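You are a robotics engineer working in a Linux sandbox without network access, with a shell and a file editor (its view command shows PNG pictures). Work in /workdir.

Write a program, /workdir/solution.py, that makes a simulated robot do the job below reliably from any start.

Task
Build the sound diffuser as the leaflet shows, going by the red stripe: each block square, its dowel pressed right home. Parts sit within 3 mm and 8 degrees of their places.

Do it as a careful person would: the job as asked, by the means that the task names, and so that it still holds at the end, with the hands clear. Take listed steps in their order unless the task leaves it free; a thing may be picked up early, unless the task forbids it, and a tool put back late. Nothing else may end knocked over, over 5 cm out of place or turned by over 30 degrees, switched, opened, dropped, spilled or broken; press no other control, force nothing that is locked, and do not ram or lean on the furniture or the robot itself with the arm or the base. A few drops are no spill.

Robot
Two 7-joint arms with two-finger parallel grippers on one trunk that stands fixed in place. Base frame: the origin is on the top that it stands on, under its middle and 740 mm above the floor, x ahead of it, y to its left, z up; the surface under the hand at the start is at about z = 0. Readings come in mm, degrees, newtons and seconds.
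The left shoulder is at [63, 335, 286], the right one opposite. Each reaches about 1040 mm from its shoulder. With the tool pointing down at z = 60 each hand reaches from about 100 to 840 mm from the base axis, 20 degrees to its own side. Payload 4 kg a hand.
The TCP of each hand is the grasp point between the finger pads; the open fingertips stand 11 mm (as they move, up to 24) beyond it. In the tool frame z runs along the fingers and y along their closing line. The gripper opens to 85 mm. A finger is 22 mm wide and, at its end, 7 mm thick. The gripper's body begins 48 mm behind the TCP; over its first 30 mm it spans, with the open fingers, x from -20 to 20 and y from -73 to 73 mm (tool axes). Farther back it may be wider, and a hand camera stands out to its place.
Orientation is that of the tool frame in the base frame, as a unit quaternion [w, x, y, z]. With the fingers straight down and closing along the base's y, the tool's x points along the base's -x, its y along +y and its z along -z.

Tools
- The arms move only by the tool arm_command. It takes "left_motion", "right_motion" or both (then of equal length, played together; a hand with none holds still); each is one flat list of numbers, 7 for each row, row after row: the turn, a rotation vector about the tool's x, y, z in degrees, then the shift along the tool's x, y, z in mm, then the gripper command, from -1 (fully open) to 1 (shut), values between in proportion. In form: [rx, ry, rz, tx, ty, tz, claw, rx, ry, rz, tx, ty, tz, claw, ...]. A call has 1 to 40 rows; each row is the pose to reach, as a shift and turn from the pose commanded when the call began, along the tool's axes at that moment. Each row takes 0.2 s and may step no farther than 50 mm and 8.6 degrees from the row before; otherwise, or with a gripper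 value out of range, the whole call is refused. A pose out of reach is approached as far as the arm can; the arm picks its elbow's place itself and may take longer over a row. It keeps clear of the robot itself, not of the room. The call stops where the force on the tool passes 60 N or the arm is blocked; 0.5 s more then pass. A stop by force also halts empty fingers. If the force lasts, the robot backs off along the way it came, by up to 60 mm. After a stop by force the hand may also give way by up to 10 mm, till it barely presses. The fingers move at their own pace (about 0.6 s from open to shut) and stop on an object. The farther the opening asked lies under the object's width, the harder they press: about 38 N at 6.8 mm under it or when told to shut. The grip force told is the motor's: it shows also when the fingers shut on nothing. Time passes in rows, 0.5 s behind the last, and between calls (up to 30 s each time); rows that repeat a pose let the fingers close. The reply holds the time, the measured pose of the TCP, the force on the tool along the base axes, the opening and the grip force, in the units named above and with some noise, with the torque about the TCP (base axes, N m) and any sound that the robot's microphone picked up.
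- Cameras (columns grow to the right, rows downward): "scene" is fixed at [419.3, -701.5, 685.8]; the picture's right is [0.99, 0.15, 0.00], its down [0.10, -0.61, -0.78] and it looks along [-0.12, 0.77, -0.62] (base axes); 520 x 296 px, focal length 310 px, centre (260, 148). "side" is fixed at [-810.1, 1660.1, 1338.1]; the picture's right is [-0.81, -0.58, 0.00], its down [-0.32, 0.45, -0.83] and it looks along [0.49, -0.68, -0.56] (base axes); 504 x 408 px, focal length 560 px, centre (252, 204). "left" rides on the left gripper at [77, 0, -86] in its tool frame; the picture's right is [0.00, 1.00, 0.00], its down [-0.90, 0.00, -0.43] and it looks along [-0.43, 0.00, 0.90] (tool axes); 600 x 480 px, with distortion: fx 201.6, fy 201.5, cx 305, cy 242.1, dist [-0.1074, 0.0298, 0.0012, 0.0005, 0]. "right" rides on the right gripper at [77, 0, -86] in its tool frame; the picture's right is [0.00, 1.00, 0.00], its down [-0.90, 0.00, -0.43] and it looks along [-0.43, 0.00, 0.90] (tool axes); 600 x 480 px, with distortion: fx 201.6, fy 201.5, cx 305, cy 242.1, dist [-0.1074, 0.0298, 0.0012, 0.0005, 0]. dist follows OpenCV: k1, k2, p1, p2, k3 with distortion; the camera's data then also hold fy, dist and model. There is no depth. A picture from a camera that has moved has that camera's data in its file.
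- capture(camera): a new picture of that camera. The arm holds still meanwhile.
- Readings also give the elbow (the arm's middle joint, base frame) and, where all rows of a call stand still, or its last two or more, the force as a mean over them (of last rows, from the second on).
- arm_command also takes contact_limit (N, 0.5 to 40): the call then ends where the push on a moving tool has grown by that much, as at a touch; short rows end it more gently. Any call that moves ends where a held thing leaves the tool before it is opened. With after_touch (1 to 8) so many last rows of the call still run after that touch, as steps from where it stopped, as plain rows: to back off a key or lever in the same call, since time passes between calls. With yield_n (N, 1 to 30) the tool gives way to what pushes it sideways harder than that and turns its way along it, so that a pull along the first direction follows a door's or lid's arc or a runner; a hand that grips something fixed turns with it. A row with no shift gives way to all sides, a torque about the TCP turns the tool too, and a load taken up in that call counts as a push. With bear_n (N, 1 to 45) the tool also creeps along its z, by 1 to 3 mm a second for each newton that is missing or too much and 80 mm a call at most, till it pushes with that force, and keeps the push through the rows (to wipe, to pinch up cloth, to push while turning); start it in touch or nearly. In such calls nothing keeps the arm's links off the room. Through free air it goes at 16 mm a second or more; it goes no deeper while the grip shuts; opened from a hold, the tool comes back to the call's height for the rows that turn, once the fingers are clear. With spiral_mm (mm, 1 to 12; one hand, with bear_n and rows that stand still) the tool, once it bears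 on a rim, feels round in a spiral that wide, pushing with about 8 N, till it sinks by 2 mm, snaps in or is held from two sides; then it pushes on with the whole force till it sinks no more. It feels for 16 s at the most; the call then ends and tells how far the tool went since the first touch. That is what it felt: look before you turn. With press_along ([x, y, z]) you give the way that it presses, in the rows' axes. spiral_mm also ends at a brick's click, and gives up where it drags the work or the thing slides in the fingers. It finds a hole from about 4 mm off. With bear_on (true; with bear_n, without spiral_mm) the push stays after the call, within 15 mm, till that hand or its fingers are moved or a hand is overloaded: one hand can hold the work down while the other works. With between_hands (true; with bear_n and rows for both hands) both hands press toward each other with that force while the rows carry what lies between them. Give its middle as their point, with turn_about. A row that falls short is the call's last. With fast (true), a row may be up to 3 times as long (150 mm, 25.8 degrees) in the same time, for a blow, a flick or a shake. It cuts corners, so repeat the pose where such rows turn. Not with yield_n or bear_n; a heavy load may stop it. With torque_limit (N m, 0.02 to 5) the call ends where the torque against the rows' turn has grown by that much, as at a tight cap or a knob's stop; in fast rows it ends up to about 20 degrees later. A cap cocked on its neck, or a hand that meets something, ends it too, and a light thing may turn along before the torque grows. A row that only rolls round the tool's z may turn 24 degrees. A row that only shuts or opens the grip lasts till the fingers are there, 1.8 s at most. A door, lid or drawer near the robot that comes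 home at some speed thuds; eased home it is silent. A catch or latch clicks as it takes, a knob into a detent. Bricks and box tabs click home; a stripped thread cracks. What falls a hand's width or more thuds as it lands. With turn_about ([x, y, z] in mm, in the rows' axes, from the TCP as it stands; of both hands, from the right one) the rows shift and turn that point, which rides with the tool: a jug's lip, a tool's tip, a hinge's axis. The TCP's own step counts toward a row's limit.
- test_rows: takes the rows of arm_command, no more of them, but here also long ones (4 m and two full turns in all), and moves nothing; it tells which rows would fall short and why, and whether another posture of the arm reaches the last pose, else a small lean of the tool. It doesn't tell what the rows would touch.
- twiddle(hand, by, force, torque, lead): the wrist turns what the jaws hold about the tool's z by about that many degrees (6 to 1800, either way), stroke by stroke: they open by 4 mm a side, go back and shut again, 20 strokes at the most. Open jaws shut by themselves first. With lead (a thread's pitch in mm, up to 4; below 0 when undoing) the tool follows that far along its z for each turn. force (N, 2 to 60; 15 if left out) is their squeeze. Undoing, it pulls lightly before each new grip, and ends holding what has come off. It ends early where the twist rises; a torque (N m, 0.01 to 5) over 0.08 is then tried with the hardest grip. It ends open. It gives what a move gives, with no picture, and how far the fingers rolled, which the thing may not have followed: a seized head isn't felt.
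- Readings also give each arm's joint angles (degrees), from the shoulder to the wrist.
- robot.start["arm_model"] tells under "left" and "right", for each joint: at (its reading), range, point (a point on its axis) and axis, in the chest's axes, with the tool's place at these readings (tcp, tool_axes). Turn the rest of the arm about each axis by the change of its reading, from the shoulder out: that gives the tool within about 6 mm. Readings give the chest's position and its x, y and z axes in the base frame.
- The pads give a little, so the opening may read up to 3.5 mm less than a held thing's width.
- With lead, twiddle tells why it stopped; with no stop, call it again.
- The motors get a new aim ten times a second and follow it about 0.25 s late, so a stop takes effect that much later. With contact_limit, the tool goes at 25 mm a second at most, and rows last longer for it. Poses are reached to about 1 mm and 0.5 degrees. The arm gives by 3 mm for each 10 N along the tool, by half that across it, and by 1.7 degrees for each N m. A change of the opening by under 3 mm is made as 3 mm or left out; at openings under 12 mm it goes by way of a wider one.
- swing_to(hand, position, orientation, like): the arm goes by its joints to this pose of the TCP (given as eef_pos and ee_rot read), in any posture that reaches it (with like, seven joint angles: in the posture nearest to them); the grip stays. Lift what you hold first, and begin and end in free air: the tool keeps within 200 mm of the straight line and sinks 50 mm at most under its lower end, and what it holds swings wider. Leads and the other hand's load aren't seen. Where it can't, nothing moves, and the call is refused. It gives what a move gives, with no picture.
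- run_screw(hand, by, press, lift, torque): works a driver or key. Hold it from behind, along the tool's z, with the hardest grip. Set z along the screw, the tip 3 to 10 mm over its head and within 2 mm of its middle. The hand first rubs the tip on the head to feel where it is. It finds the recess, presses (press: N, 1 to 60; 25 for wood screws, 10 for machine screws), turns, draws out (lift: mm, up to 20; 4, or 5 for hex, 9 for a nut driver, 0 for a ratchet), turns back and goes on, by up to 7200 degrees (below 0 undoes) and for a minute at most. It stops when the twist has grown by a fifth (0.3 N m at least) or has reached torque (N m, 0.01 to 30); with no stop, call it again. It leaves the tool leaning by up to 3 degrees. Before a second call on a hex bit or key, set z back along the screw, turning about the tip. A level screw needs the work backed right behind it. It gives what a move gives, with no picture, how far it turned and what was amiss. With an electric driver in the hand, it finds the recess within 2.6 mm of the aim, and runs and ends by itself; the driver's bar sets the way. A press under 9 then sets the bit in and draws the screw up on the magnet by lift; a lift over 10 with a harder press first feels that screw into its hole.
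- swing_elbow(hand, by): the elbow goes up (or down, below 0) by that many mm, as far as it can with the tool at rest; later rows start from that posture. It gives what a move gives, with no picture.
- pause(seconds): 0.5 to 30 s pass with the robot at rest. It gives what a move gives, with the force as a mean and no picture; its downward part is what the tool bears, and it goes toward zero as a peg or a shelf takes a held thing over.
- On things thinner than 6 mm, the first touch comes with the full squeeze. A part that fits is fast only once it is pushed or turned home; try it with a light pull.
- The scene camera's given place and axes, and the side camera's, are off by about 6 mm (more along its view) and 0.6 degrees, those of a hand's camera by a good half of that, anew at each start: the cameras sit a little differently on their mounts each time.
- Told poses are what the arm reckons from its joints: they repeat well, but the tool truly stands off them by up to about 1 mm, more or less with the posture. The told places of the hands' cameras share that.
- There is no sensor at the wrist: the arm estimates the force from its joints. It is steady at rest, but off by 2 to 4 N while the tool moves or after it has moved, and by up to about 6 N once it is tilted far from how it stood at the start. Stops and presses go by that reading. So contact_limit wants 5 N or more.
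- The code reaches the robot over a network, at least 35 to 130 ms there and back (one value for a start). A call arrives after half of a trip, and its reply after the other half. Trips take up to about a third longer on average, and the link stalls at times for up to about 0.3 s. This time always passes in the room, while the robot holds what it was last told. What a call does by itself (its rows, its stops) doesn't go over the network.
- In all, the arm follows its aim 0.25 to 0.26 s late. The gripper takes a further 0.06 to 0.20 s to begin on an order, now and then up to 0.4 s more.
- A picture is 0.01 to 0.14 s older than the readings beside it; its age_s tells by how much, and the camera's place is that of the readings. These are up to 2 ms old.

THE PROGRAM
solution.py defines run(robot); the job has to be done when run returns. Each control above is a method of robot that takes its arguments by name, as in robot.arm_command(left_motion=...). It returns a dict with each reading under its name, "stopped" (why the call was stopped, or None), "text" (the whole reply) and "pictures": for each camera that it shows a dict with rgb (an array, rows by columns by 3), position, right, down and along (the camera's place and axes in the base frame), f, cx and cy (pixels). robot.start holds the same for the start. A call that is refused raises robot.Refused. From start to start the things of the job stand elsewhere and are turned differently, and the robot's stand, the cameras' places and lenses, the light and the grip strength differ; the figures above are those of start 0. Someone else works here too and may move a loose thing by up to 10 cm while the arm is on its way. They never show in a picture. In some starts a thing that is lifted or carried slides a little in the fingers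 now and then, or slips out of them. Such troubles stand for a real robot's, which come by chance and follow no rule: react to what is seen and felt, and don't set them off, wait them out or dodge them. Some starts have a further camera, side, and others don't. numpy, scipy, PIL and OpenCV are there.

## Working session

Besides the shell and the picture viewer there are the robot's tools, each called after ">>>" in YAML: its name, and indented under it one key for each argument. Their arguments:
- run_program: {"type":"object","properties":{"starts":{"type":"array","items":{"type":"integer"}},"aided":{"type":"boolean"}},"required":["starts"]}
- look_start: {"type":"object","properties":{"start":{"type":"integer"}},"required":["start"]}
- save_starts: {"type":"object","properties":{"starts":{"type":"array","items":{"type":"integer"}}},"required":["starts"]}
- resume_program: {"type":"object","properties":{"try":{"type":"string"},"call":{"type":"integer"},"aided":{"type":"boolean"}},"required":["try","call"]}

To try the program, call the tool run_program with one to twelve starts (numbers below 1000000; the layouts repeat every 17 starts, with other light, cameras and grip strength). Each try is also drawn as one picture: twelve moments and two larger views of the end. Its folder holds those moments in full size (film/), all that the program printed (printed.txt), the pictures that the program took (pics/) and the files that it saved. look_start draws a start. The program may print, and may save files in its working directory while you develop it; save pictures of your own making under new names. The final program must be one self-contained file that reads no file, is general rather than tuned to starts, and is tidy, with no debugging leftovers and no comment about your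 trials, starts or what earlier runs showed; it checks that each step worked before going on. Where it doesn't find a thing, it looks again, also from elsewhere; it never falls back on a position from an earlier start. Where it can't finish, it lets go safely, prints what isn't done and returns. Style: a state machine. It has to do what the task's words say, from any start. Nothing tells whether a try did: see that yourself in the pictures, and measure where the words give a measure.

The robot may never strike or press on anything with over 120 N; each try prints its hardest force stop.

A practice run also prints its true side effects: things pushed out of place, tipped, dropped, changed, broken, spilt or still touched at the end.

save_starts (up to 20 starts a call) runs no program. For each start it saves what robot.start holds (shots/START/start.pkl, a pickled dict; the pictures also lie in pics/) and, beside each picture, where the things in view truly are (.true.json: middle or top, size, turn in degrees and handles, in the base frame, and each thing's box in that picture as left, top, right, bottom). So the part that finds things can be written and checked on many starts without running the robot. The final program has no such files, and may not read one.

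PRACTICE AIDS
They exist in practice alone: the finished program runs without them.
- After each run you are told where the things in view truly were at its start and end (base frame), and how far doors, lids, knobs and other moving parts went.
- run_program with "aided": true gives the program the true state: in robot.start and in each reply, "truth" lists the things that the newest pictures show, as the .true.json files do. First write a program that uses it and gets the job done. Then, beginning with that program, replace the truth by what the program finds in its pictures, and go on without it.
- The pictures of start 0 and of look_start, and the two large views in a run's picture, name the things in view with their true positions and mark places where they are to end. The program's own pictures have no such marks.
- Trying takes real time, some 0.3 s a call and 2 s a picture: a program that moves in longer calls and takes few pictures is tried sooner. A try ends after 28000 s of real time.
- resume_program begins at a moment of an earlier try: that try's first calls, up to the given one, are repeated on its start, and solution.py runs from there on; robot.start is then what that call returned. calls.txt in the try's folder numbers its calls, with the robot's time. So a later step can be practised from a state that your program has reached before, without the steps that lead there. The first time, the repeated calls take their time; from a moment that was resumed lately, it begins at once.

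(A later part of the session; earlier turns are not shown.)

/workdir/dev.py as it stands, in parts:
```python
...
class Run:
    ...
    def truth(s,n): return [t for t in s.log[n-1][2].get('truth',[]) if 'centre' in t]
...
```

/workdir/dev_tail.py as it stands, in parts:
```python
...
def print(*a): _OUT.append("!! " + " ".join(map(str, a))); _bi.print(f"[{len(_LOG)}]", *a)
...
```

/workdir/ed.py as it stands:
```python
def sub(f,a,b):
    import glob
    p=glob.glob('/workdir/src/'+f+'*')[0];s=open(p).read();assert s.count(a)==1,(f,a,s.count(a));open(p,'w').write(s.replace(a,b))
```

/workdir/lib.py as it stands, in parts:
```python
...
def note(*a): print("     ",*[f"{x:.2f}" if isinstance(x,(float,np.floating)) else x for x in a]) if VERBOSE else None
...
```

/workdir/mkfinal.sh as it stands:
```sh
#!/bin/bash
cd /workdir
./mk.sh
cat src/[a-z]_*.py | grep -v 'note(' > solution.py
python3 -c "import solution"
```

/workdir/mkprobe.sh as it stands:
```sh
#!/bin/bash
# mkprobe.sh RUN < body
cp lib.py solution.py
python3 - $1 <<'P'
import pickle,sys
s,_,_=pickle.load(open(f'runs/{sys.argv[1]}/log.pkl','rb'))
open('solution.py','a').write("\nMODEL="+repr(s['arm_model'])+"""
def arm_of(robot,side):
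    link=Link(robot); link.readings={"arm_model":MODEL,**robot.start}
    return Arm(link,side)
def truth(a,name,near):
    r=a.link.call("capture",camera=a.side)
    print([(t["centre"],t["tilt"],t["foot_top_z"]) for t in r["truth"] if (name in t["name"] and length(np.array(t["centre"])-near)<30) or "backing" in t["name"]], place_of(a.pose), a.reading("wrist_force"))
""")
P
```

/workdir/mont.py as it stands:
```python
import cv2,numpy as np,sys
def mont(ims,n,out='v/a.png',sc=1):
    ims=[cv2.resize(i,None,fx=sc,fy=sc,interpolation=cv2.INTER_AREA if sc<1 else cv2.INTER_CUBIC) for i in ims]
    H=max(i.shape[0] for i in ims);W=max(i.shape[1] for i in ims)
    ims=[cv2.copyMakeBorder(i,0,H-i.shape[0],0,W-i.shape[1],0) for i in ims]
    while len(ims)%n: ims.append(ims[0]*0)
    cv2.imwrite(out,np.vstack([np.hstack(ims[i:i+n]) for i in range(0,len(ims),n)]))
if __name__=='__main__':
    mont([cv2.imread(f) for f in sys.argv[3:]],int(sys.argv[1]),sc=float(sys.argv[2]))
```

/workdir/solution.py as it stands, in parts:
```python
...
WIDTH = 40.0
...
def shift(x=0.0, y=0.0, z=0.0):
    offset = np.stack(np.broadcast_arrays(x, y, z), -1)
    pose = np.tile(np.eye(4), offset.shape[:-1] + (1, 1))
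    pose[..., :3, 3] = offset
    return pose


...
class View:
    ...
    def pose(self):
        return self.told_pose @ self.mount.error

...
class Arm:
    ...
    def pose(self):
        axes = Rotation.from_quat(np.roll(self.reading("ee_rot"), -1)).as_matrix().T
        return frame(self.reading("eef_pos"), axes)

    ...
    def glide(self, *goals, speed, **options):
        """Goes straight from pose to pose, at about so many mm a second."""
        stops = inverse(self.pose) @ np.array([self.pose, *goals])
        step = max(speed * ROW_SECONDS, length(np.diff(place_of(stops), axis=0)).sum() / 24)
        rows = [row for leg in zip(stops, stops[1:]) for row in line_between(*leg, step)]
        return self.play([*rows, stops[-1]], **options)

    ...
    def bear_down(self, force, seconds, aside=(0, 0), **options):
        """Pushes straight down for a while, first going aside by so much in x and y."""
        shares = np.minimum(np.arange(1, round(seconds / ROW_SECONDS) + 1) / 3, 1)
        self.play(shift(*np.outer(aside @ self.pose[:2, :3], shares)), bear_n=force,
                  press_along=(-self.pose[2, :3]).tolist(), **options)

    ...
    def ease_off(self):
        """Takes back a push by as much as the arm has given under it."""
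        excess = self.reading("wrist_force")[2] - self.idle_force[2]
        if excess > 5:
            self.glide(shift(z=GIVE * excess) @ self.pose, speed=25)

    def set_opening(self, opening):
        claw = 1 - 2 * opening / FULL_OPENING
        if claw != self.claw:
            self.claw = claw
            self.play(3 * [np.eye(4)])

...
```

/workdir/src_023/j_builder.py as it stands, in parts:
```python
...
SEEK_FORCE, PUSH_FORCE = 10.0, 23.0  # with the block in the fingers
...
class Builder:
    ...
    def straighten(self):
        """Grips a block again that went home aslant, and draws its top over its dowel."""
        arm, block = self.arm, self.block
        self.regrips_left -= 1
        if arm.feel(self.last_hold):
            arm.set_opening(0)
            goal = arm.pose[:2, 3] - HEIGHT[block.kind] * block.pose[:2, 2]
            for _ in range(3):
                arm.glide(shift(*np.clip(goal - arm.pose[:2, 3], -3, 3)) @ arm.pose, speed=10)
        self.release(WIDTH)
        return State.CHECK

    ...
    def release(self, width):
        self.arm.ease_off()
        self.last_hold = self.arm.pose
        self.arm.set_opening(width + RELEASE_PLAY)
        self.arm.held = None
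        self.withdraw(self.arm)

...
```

View /tmp/g.png

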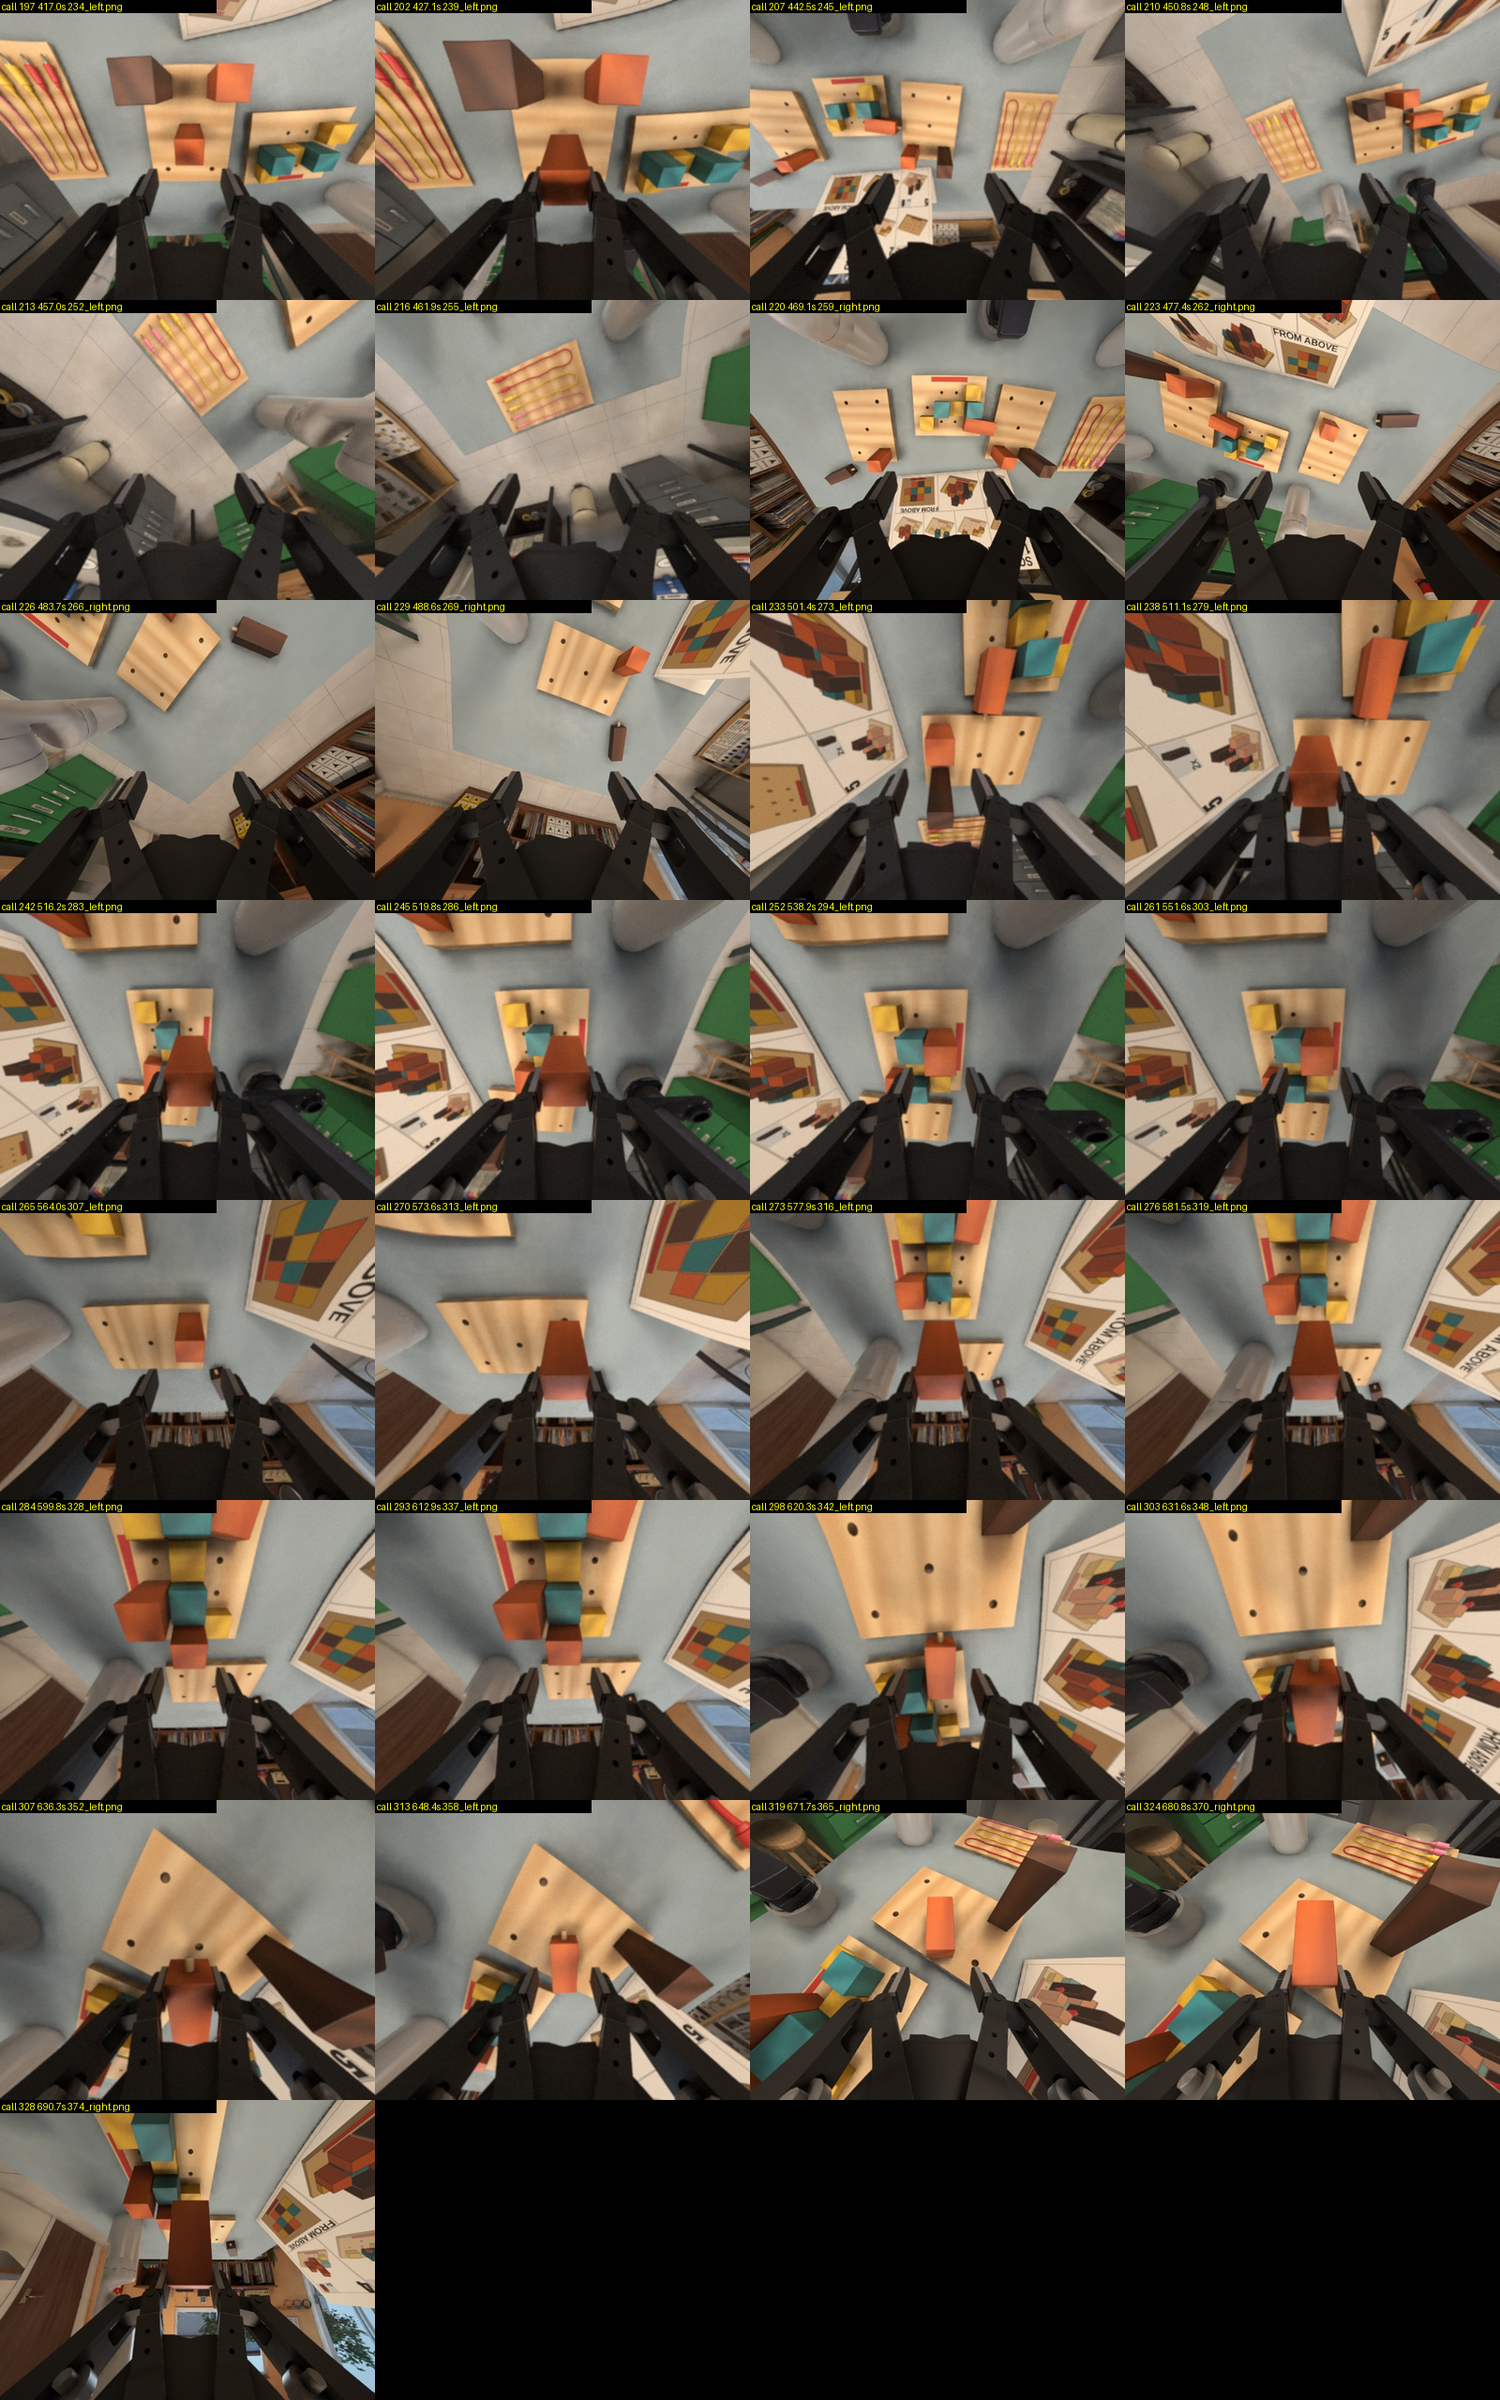

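```bash
cd /workdir && cat mkprobe.sh | tail -5; ls runs/022_start115; ./mkprobe.sh 022_start115 < /dev/null; cat >> solution.py <<'E'
def run(robot):
    print(robot.start["text"][:1200]); print(robot.start.get("heard"))
    a=arm_of(robot,"left"); a.claw=1.0
    near=np.array([184,-137,60])
    truth(a,"long",near)
    a.bear_down(23,2.4); print(a.link.readings.get("heard"), a.link.readings["stopped"])
    truth(a,"long",near)
    a.idle_force=np.zeros(3); a.ease_off(); a.set_opening(52)
    truth(a,"long",near)
E
tail -25 solution.py | cut -c1-200
```

```text
def truth(a,name,near):
    r=a.link.call("capture",camera=a.side)
    print([(t["centre"],t["tilt"],t["foot_top_z"]) for t in r["truth"] if (name in t["name"] and length(np.array(t["centre"])-near)<30) or "backing" in t["name"]], place_of(a.pose), a.reading("wrist_force"))
""")
P
calls.txt
film
film.png
log.pkl
pics
printed.txt
solution.py
trace.txt
        arm.grip = find_grip(view, arm.held.kind, arm.grip)


def run(robot):
    Builder(robot).build()
def note(*a): print("     ",*[f"{x:.2f}" if isinstance(x,(float,np.floating)) else x for x in a]) if VERBOSE else None
VERBOSE=[]
np.set_printoptions(precision=1, suppress=True, linewidth=250)

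MODEL={'left': {'at': [-32.64, 16.35, -61.72, 101.03, 15.21, 71.57, 146.98], 'range': [[-175.0, 175.0], [-126.0, 126.0], [-175.0, 175.0], [2.0, 145.0], [-175.0, 175.0], [-117.0, 117.0], [-175.0, 175.0
def arm_of(robot,side):
    link=Link(robot); link.readings={"arm_model":MODEL,**robot.start}
    return Arm(link,side)
def truth(a,name,near):
    r=a.link.call("capture",camera=a.side)
    print([(t["centre"],t["tilt"],t["foot_top_z"]) for t in r["truth"] if (name in t["name"] and length(np.array(t["centre"])-near)<30) or "backing" in t["name"]], place_of(a.pose), a.reading("wrist_f
def run(robot):
    print(robot.start["text"][:1200]); print(robot.start.get("heard"))
    a=arm_of(robot,"left"); a.claw=1.0
    near=np.array([184,-137,60])
    truth(a,"long",near)
    a.bear_down(23,2.4); print(a.link.readings.get("heard"), a.link.readings["stopped"])
    truth(a,"long",near)
    a.idle_force=np.zeros(3); a.ease_off(); a.set_opening(52)
    truth(a,"long",near)
```

>>> resume_program:
  try: "023_start129"
  call: 248
  aided: true

```text
start 129: the program crashed; ended at 533 s after 0 calls; force stops 0; side effects: tile block is still touched; picture: runs/024_start129/film.png
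truly, at the start (base frame, mm): diffuser backing middle [225.0, -117.0, 10.0], turned -90.0 degrees; long block middle [282.0, 110.0, 59.0], turned -95.0 degrees; tall block middle [371.0, 153.0, 74.0], turned -95.0 degrees; short block middle [70.0, 149.0, 22.0], turned 145.0 degrees; medium block middle [193.0, 0.0, 36.0], turned 5.0 degrees; short block middle [104.0, -491.0, 22.0], turned -172.0 degrees; medium block middle [290.0, -380.0, 44.0], turned -90.0 degrees; long block middle [362.0, 53.0, 59.0], turned -95.0 degrees; short block middle [184.0, -256.0, 19.0], turned -8.0 degrees; tall block middle [469.0, -532.0, 20.0], turned 22.0 degrees; long block middle [375.0, -330.0, 59.0], turned -90.0 degrees; diffuser leaflet middle [559.0, -91.0, 133.0], turned -84.0 degrees; block stand middle [290.0, -380.0, 10.0], turned -90.0 degrees; block rack middle [282.0, 110.0, 10.0], turned -95.0 degrees
truly, at the end (base frame, mm): diffuser backing middle [225.0, -117.0, 10.0], turned -90.0 degrees; long block middle [274.0, -22.0, 40.0], turned -23.0 degrees; tall block middle [371.0, 153.0, 74.0], turned -95.0 degrees; short block middle [225.0, -96.0, 29.0], turned 90.0 degrees; medium block middle [225.0, -54.0, 44.0], turned -91.0 degrees; short block middle [183.0, -54.0, 29.0], turned 0.0 degrees; medium block middle [225.0, -138.0, 44.0], turned 0.0 degrees; long block middle [181.0, -139.0, 60.0], turned -91.0 degrees; short block middle [267.0, -180.0, 29.0], turned -90.0 degrees; tall block middle [469.0, -532.0, 20.0], turned 22.0 degrees; long block middle [375.0, -330.0, 59.0], turned -90.0 degrees; block stand middle [290.0, -380.0, 10.0], turned -90.0 degrees; block rack middle [282.0, 110.0, 10.0], turned -95.0 degrees; diffuser leaflet middle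 [559.0, -91.0, 133.0], turned -84.0 degrees
time: 532.8
left_eef_pos: [179.4, -141.7, 109.4]
left_ee_rot: [0.011, -0.704, 0.71, -0.012]
left_wrist_force: [-0.3, 2.1, 1.2]
left_mean force: [-0.15, 1.33, 8.25]
left_ft_torque: [-0.18, 0.02, 0.1]
left_opening: 40.0
left_finger_force: 33.2
left_joint angles: [75.9, 36.1, -1.3, 95.2, 3.4, 48.3, 11.2]
left_elbow: [125.9, 91.0, 626.0]
right_eef_pos: [280.1, -519.8, 329.5]
right_ee_rot: [-0.001, 0.576, 0.818, -0.001]
right_wrist_force: [-0.7, -0.3, 0.0]
right_mean force: [-0.67, -0.36, -0.02]
right_ft_torque: [-0.11, -0.26, 0.14]
right_opening: 84.7
right_finger_force: 0.0
right_joint angles: [-40.7, -2.2, 0.1, 104.6, 0.2, 77.7, 150.5]
right_elbow: [44.0, -324.2, 705.9]
left joints allow a turn about the tool's z of: [210.0, -210.0]
the left tool went since the first touch: [-3.1, 0.0, -12.5]
chest position: [-0.1, 0.0, 285.9]
chest axes: [[1.0, 0.0, 0.0], [0.0, 1.0, 0.0], [0.0, 0.0, 1.0]]
heard: snap
stopped in row 4 (left hand): it sank and bears again, or is held from two sides; the commanded pose is now the measured one
snap
Traceback (most recent call last):
  File "solution.py", line 2310, in run
    a=arm_of(robot,"left"); a.claw=1.0
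  File "solution.py", line 2304, in arm_of
    return Arm(link,side)
  File "solution.py", line 1417, in __init__
    self.mount = Mount(inverse(self.pose) @ shift(*start["pictures"][side]["position"]))
                                                   ~~~~~~~~~~~~~~~~~^^^^^^
KeyError: 'left'
```

```bash
cd /workdir && python3 - <<'E'
s=open('solution.py').read()
a='link.readings={"arm_model":MODEL,**robot.start}'
b='link.readings={"arm_model":MODEL,**robot.start,"pictures":{side:{"position":[0,0,0]}}}'
assert a in s
open('solution.py','w').write(s.replace(a,b))
m=open('mkprobe.sh').read();open('mkprobe.sh','w').write(m.replace(a,b))
E
python3 -c "import solution"
```

```text
(no output)
```

>>> resume_program:
  try: "023_start129"
  call: 248
  aided: true

```text
start 129: the program ran to its end; ended at 539 s after 6 calls; force stops 0; side effects: none; picture: runs/025_start129/film.png
truly, at the start (base frame, mm): diffuser backing middle [225.0, -117.0, 10.0], turned -90.0 degrees; long block middle [282.0, 110.0, 59.0], turned -95.0 degrees; tall block middle [371.0, 153.0, 74.0], turned -95.0 degrees; short block middle [70.0, 149.0, 22.0], turned 145.0 degrees; medium block middle [193.0, 0.0, 36.0], turned 5.0 degrees; short block middle [104.0, -491.0, 22.0], turned -172.0 degrees; medium block middle [290.0, -380.0, 44.0], turned -90.0 degrees; long block middle [362.0, 53.0, 59.0], turned -95.0 degrees; short block middle [184.0, -256.0, 19.0], turned -8.0 degrees; tall block middle [469.0, -532.0, 20.0], turned 22.0 degrees; long block middle [375.0, -330.0, 59.0], turned -90.0 degrees; diffuser leaflet middle [559.0, -91.0, 133.0], turned -84.0 degrees; block stand middle [290.0, -380.0, 10.0], turned -90.0 degrees; block rack middle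 [282.0, 110.0, 10.0], turned -95.0 degrees
truly, at the end (base frame, mm): diffuser backing middle [225.0, -117.0, 10.0], turned -90.0 degrees; long block middle [274.0, -22.0, 40.0], turned -75.0 degrees; tall block middle [371.0, 153.0, 74.0], turned -95.0 degrees; short block middle [225.0, -96.0, 29.0], turned 90.0 degrees; medium block middle [225.0, -54.0, 44.0], turned -91.0 degrees; short block middle [183.0, -54.0, 29.0], turned 0.0 degrees; medium block middle [225.0, -138.0, 44.0], turned 0.0 degrees; long block middle [182.0, -140.0, 60.0], turned -91.0 degrees; short block middle [267.0, -180.0, 29.0], turned -90.0 degrees; tall block middle [469.0, -532.0, 20.0], turned 22.0 degrees; long block middle [375.0, -330.0, 59.0], turned -90.0 degrees; block stand middle [290.0, -380.0, 10.0], turned -90.0 degrees; block rack middle [282.0, 110.0, 10.0], turned -95.0 degrees; diffuser leaflet middle [559.0, -91.0, 133.0], turned -84.0 degrees
time: 532.8
left_eef_pos: [179.4, -141.7, 109.4]
left_ee_rot: [0.011, -0.704, 0.71, -0.012]
left_wrist_force: [-0.3, 2.1, 1.2]
left_mean force: [-0.15, 1.33, 8.25]
left_ft_torque: [-0.18, 0.02, 0.1]
left_opening: 40.0
left_finger_force: 33.2
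left_joint angles: [75.9, 36.1, -1.3, 95.2, 3.4, 48.3, 11.2]
left_elbow: [125.9, 91.0, 626.0]
right_eef_pos: [280.1, -519.8, 329.5]
right_ee_rot: [-0.001, 0.576, 0.818, -0.001]
right_wrist_force: [-0.7, -0.3, 0.0]
right_mean force: [-0.67, -0.36, -0.02]
right_ft_torque: [-0.11, -0.26, 0.14]
right_opening: 84.7
right_finger_force: 0.0
right_joint angles: [-40.7, -2.2, 0.1, 104.6, 0.2, 77.7, 150.5]
right_elbow: [44.0, -324.2, 705.9]
left joints allow a turn about the tool's z of: [210.0, -210.0]
the left tool went since the first touch: [-3.1, 0.0, -12.5]
chest position: [-0.1, 0.0, 285.9]
chest axes: [[1.0, 0.0, 0.0], [0.0, 1.0, 0.0], [0.0, 0.0, 1.0]]
heard: snap
stopped in row 4 (left hand): it sank and bears again, or is held from two sides; the commanded pose is now the measured one
snap
[([225.0, -117.0, 10.0], 0, [0.0, 20.0]), ([181.0, -139.0, 60.0], 2, [7.0, 112.0])] [ 179.4 -141.7  109.4] [-0.3  2.1  1.2]
None None
[([225.0, -117.0, 10.0], 0, [0.0, 20.0]), ([182.0, -140.0, 59.0], 3, [7.0, 112.0])] [ 180.5 -143.3  108.6] [ 1.   6.2 21.3]
[([225.0, -117.0, 10.0], 0, [0.0, 20.0]), ([182.0, -140.0, 60.0], 2, [7.0, 112.0])] [ 180.3 -142.6  108.5] [-0.2  1.4  1. ]
```

```bash
cd /workdir && ./mkprobe.sh 022_start115 < /dev/null; cat >> solution.py <<'E'
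def run(robot):
    a=arm_of(robot,"left"); a.claw=1.0; a.idle_force=np.array([0,0,1.0])
    near=np.array([184,-137,60])
    truth(a,"long",near)
    goal=a.pose[:2,3]+[3.0,1.8]
    def draw():
        for _ in range(3):
            a.glide(shift(*np.clip(goal - a.pose[:2, 3], -3, 3)) @ a.pose, speed=10)
    a.set_opening(52); a.set_opening(0)
    draw(); print("straightened"); truth(a,"long",near)
    a.set_opening(52); truth(a,"long",near); a.set_opening(0)
    for f in (10,16,23):
        a.bear_down(f,1.6); print("push",f, a.link.readings.get("heard")); truth(a,"long",near)
        a.ease_off(); truth(a,"long",near); draw(); truth(a,"long",near)
        a.set_opening(52); truth(a,"long",near); a.set_opening(0)
    print("pull")
    for _ in range(3):
        a.glide(shift(z=2)@a.pose,speed=10); truth(a,"long",near)
    a.glide(shift(z=-6)@a.pose,speed=10); a.set_opening(52); truth(a,"long",near)
E
python3 - <<'E'
from dev import *
R=Run('022_start115');print([(t['name'],t['centre'][2],t['foot_top_z'],t['tilt']) for t in R.truth(max(R.snap)) if t['name'].endswith(' block')])
E
```

```text
[('long block', 59.0, [7.0, 110.0], 0), ('tall block', 74.0, [7.0, 140.0], 0), ('short block', 29.0, [7.0, 50.0], 0), ('medium block', 44.0, [7.0, 81.0], 0), ('short block', 29.0, [7.0, 50.0], 0), ('medium block', 44.0, [7.0, 80.0], 0), ('long block', 59.0, [7.0, 110.0], 0), ('short block', 29.0, [7.0, 50.0], 0), ('tall block', 74.0, [7.0, 141.0], 0), ('long block', 59.0, [7.0, 110.0], 0)]
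```

>>> resume_program:
  try: "023_start129"
  call: 248
  aided: true

```text
start 129: the program ran to its end; ended at 581 s after 52 calls; force stops 0; side effects: none; picture: runs/026_start129/film.png
truly, at the start (base frame, mm): diffuser backing middle [225.0, -117.0, 10.0], turned -90.0 degrees; long block middle [282.0, 110.0, 59.0], turned -95.0 degrees; tall block middle [371.0, 153.0, 74.0], turned -95.0 degrees; short block middle [70.0, 149.0, 22.0], turned 145.0 degrees; medium block middle [193.0, 0.0, 36.0], turned 5.0 degrees; short block middle [104.0, -491.0, 22.0], turned -172.0 degrees; medium block middle [290.0, -380.0, 44.0], turned -90.0 degrees; long block middle [362.0, 53.0, 59.0], turned -95.0 degrees; short block middle [184.0, -256.0, 19.0], turned -8.0 degrees; tall block middle [469.0, -532.0, 20.0], turned 22.0 degrees; long block middle [375.0, -330.0, 59.0], turned -90.0 degrees; diffuser leaflet middle [559.0, -91.0, 133.0], turned -84.0 degrees; block stand middle [290.0, -380.0, 10.0], turned -90.0 degrees; block rack middle [282.0, 110.0, 10.0], turned -95.0 degrees
truly, at the end (base frame, mm): diffuser backing middle [226.0, -115.0, 10.0], turned -91.0 degrees; long block middle [275.0, -21.0, 40.0], turned -83.0 degrees; tall block middle [371.0, 153.0, 74.0], turned -95.0 degrees; short block middle [226.0, -94.0, 29.0], turned 89.0 degrees; medium block middle [226.0, -52.0, 44.0], turned -91.0 degrees; short block middle [184.0, -51.0, 29.0], turned -1.0 degrees; medium block middle [225.0, -136.0, 44.0], turned -1.0 degrees; long block middle [182.0, -136.0, 59.0], turned -91.0 degrees; short block middle [267.0, -178.0, 29.0], turned -91.0 degrees; tall block middle [469.0, -532.0, 20.0], turned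 22.0 degrees; long block middle [375.0, -330.0, 59.0], turned -90.0 degrees; block stand middle [290.0, -380.0, 10.0], turned -90.0 degrees; block rack middle [282.0, 110.0, 10.0], turned -95.0 degrees; diffuser leaflet middle [559.0, -91.0, 133.0], turned -84.0 degrees
[([225.0, -117.0, 10.0], 0, [0.0, 20.0]), ([181.0, -139.0, 60.0], 2, [7.0, 112.0])] [ 179.4 -141.7  109.4] [-0.3  2.1  1.2]
straightened
[([226.0, -116.0, 10.0], 0, [0.0, 20.0]), ([183.0, -138.0, 60.0], 1, [7.0, 112.0])] [ 182.3 -140.3  109.2] [-4.2 -2.4 -0.7]
[([226.0, -116.0, 10.0], 0, [0.0, 20.0]), ([184.0, -138.0, 60.0], 1, [8.0, 112.0])] [ 184.8 -138.9  109.5] [ 0.8  0.9 -0.2]
push 10 None
[([226.0, -116.0, 10.0], 0, [0.0, 20.0]), ([184.0, -138.0, 59.0], 1, [7.0, 111.0])] [ 183.3 -139.5  108.5] [ 0.4  3.5 10.1]
[([226.0, -116.0, 10.0], 0, [0.0, 20.0]), ([184.0, -138.0, 59.0], 1, [7.0, 111.0])] [ 183.3 -139.3  108.5] [0.8 1.5 2.7]
[([226.0, -116.0, 10.0], 0, [0.0, 20.0]), ([184.0, -138.0, 59.0], 1, [7.0, 111.0])] [ 183.2 -139.6  108.5] [2.5 3.5 3.4]
[([226.0, -116.0, 10.0], 0, [0.0, 20.0]), ([184.0, -138.0, 59.0], 1, [7.0, 111.0])] [ 183.3 -139.5  108.5] [ 2.   1.1 -0.8]
push 16 None
[([226.0, -116.0, 10.0], 0, [0.0, 20.0]), ([184.0, -138.0, 59.0], 1, [7.0, 111.0])] [ 183.  -139.8  108.5] [ 0.7  6.6 16.8]
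[([226.0, -116.0, 10.0], 0, [0.0, 20.0]), ([184.0, -138.0, 59.0], 1, [7.0, 111.0])] [ 182.9 -139.6  108.5] [1.2 3.5 5.4]
[([226.0, -116.0, 10.0], 0, [0.0, 20.0]), ([184.0, -138.0, 59.0], 1, [7.0, 111.0])] [ 182.8 -139.7  108.5] [2.  4.6 5.7]
[([226.0, -116.0, 10.0], 0, [0.0, 20.0]), ([184.0, -138.0, 59.0], 1, [7.0, 111.0])] [ 183.  -139.5  108.5] [ 0.9  1.7 -0.3]
push 23 None
[([227.0, -116.0, 10.0], 0, [0.0, 20.0]), ([184.0, -139.0, 59.0], 2, [7.0, 111.0])] [ 183.5 -140.8  107.5] [ 0.1  7.9 22.9]
[([227.0, -116.0, 10.0], 0, [0.0, 20.0]), ([184.0, -139.0, 59.0], 2, [7.0, 111.0])] [ 183.3 -140.7  107.5] [1.3 4.7 8.1]
[([227.0, -116.0, 10.0], 0, [0.0, 20.0]), ([184.0, -138.0, 59.0], 1, [7.0, 111.0])] [ 182.3 -139.6  107.6] [0.7 0.  5.6]
[([227.0, -116.0, 10.0], 0, [0.0, 20.0]), ([184.0, -138.0, 59.0], 1, [7.0, 111.0])] [ 182.4 -139.5  107.6] [-1.1  0.5  0.5]
pull
[([227.0, -116.0, 10.0], 0, [0.0, 20.0]), ([184.0, -138.0, 59.0], 1, [7.0, 111.0])] [ 182.2 -139.4  107.7] [-0.2 -1.   2.9]
[([227.0, -116.0, 10.0], 0, [0.0, 20.0]), ([183.0, -138.0, 59.0], 2, [7.0, 111.0])] [ 181.6 -139.   107.7] [ 0.1 -0.2 -1. ]
[([225.0, -115.0, 10.0], 0, [0.0, 20.0]), ([182.0, -136.0, 59.0], 2, [7.0, 111.0])] [ 180.4 -137.1  107.6] [ 0.  -0.2 -4.6]
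[([226.0, -115.0, 10.0], 0, [0.0, 20.0]), ([182.0, -136.0, 59.0], 1, [7.0, 111.0])] [ 181.  -137.8  107.6] [ 0.4  0.1 -0.6]
```

```bash
cd /workdir && python3 - <<'E'
from ed import sub
s=open('src/j_builder.py').read()
if 'draws its top over its dowel and pushes' not in s:
    sub('j','''        """Grips a block again that went home aslant, and draws its top over its dowel."""''',
            '''        """Grips a block that went home aslant, draws its top over its dowel and pushes it down."""''')
    sub('j','''@ arm.pose, speed=10)
        self.release(WIDTH)''','''@ arm.pose, speed=10)
            arm.bear_down(SEEK_FORCE, 1.6)
        self.release(WIDTH)''')
E
./mkfinal.sh && diff final_023.py solution.py; awk 'length>100' solution.py | wc -l; grep -c "note(\|truth" solution.py; cp solution.py final_027.py
```

```text
2106c2106
<         """Grips a block again that went home aslant, and draws its top over its dowel."""
---
>         """Grips a block that went home aslant, draws its top over its dowel and pushes it down."""
2113a2114
>             arm.bear_down(SEEK_FORCE, 1.6)
0
0
```

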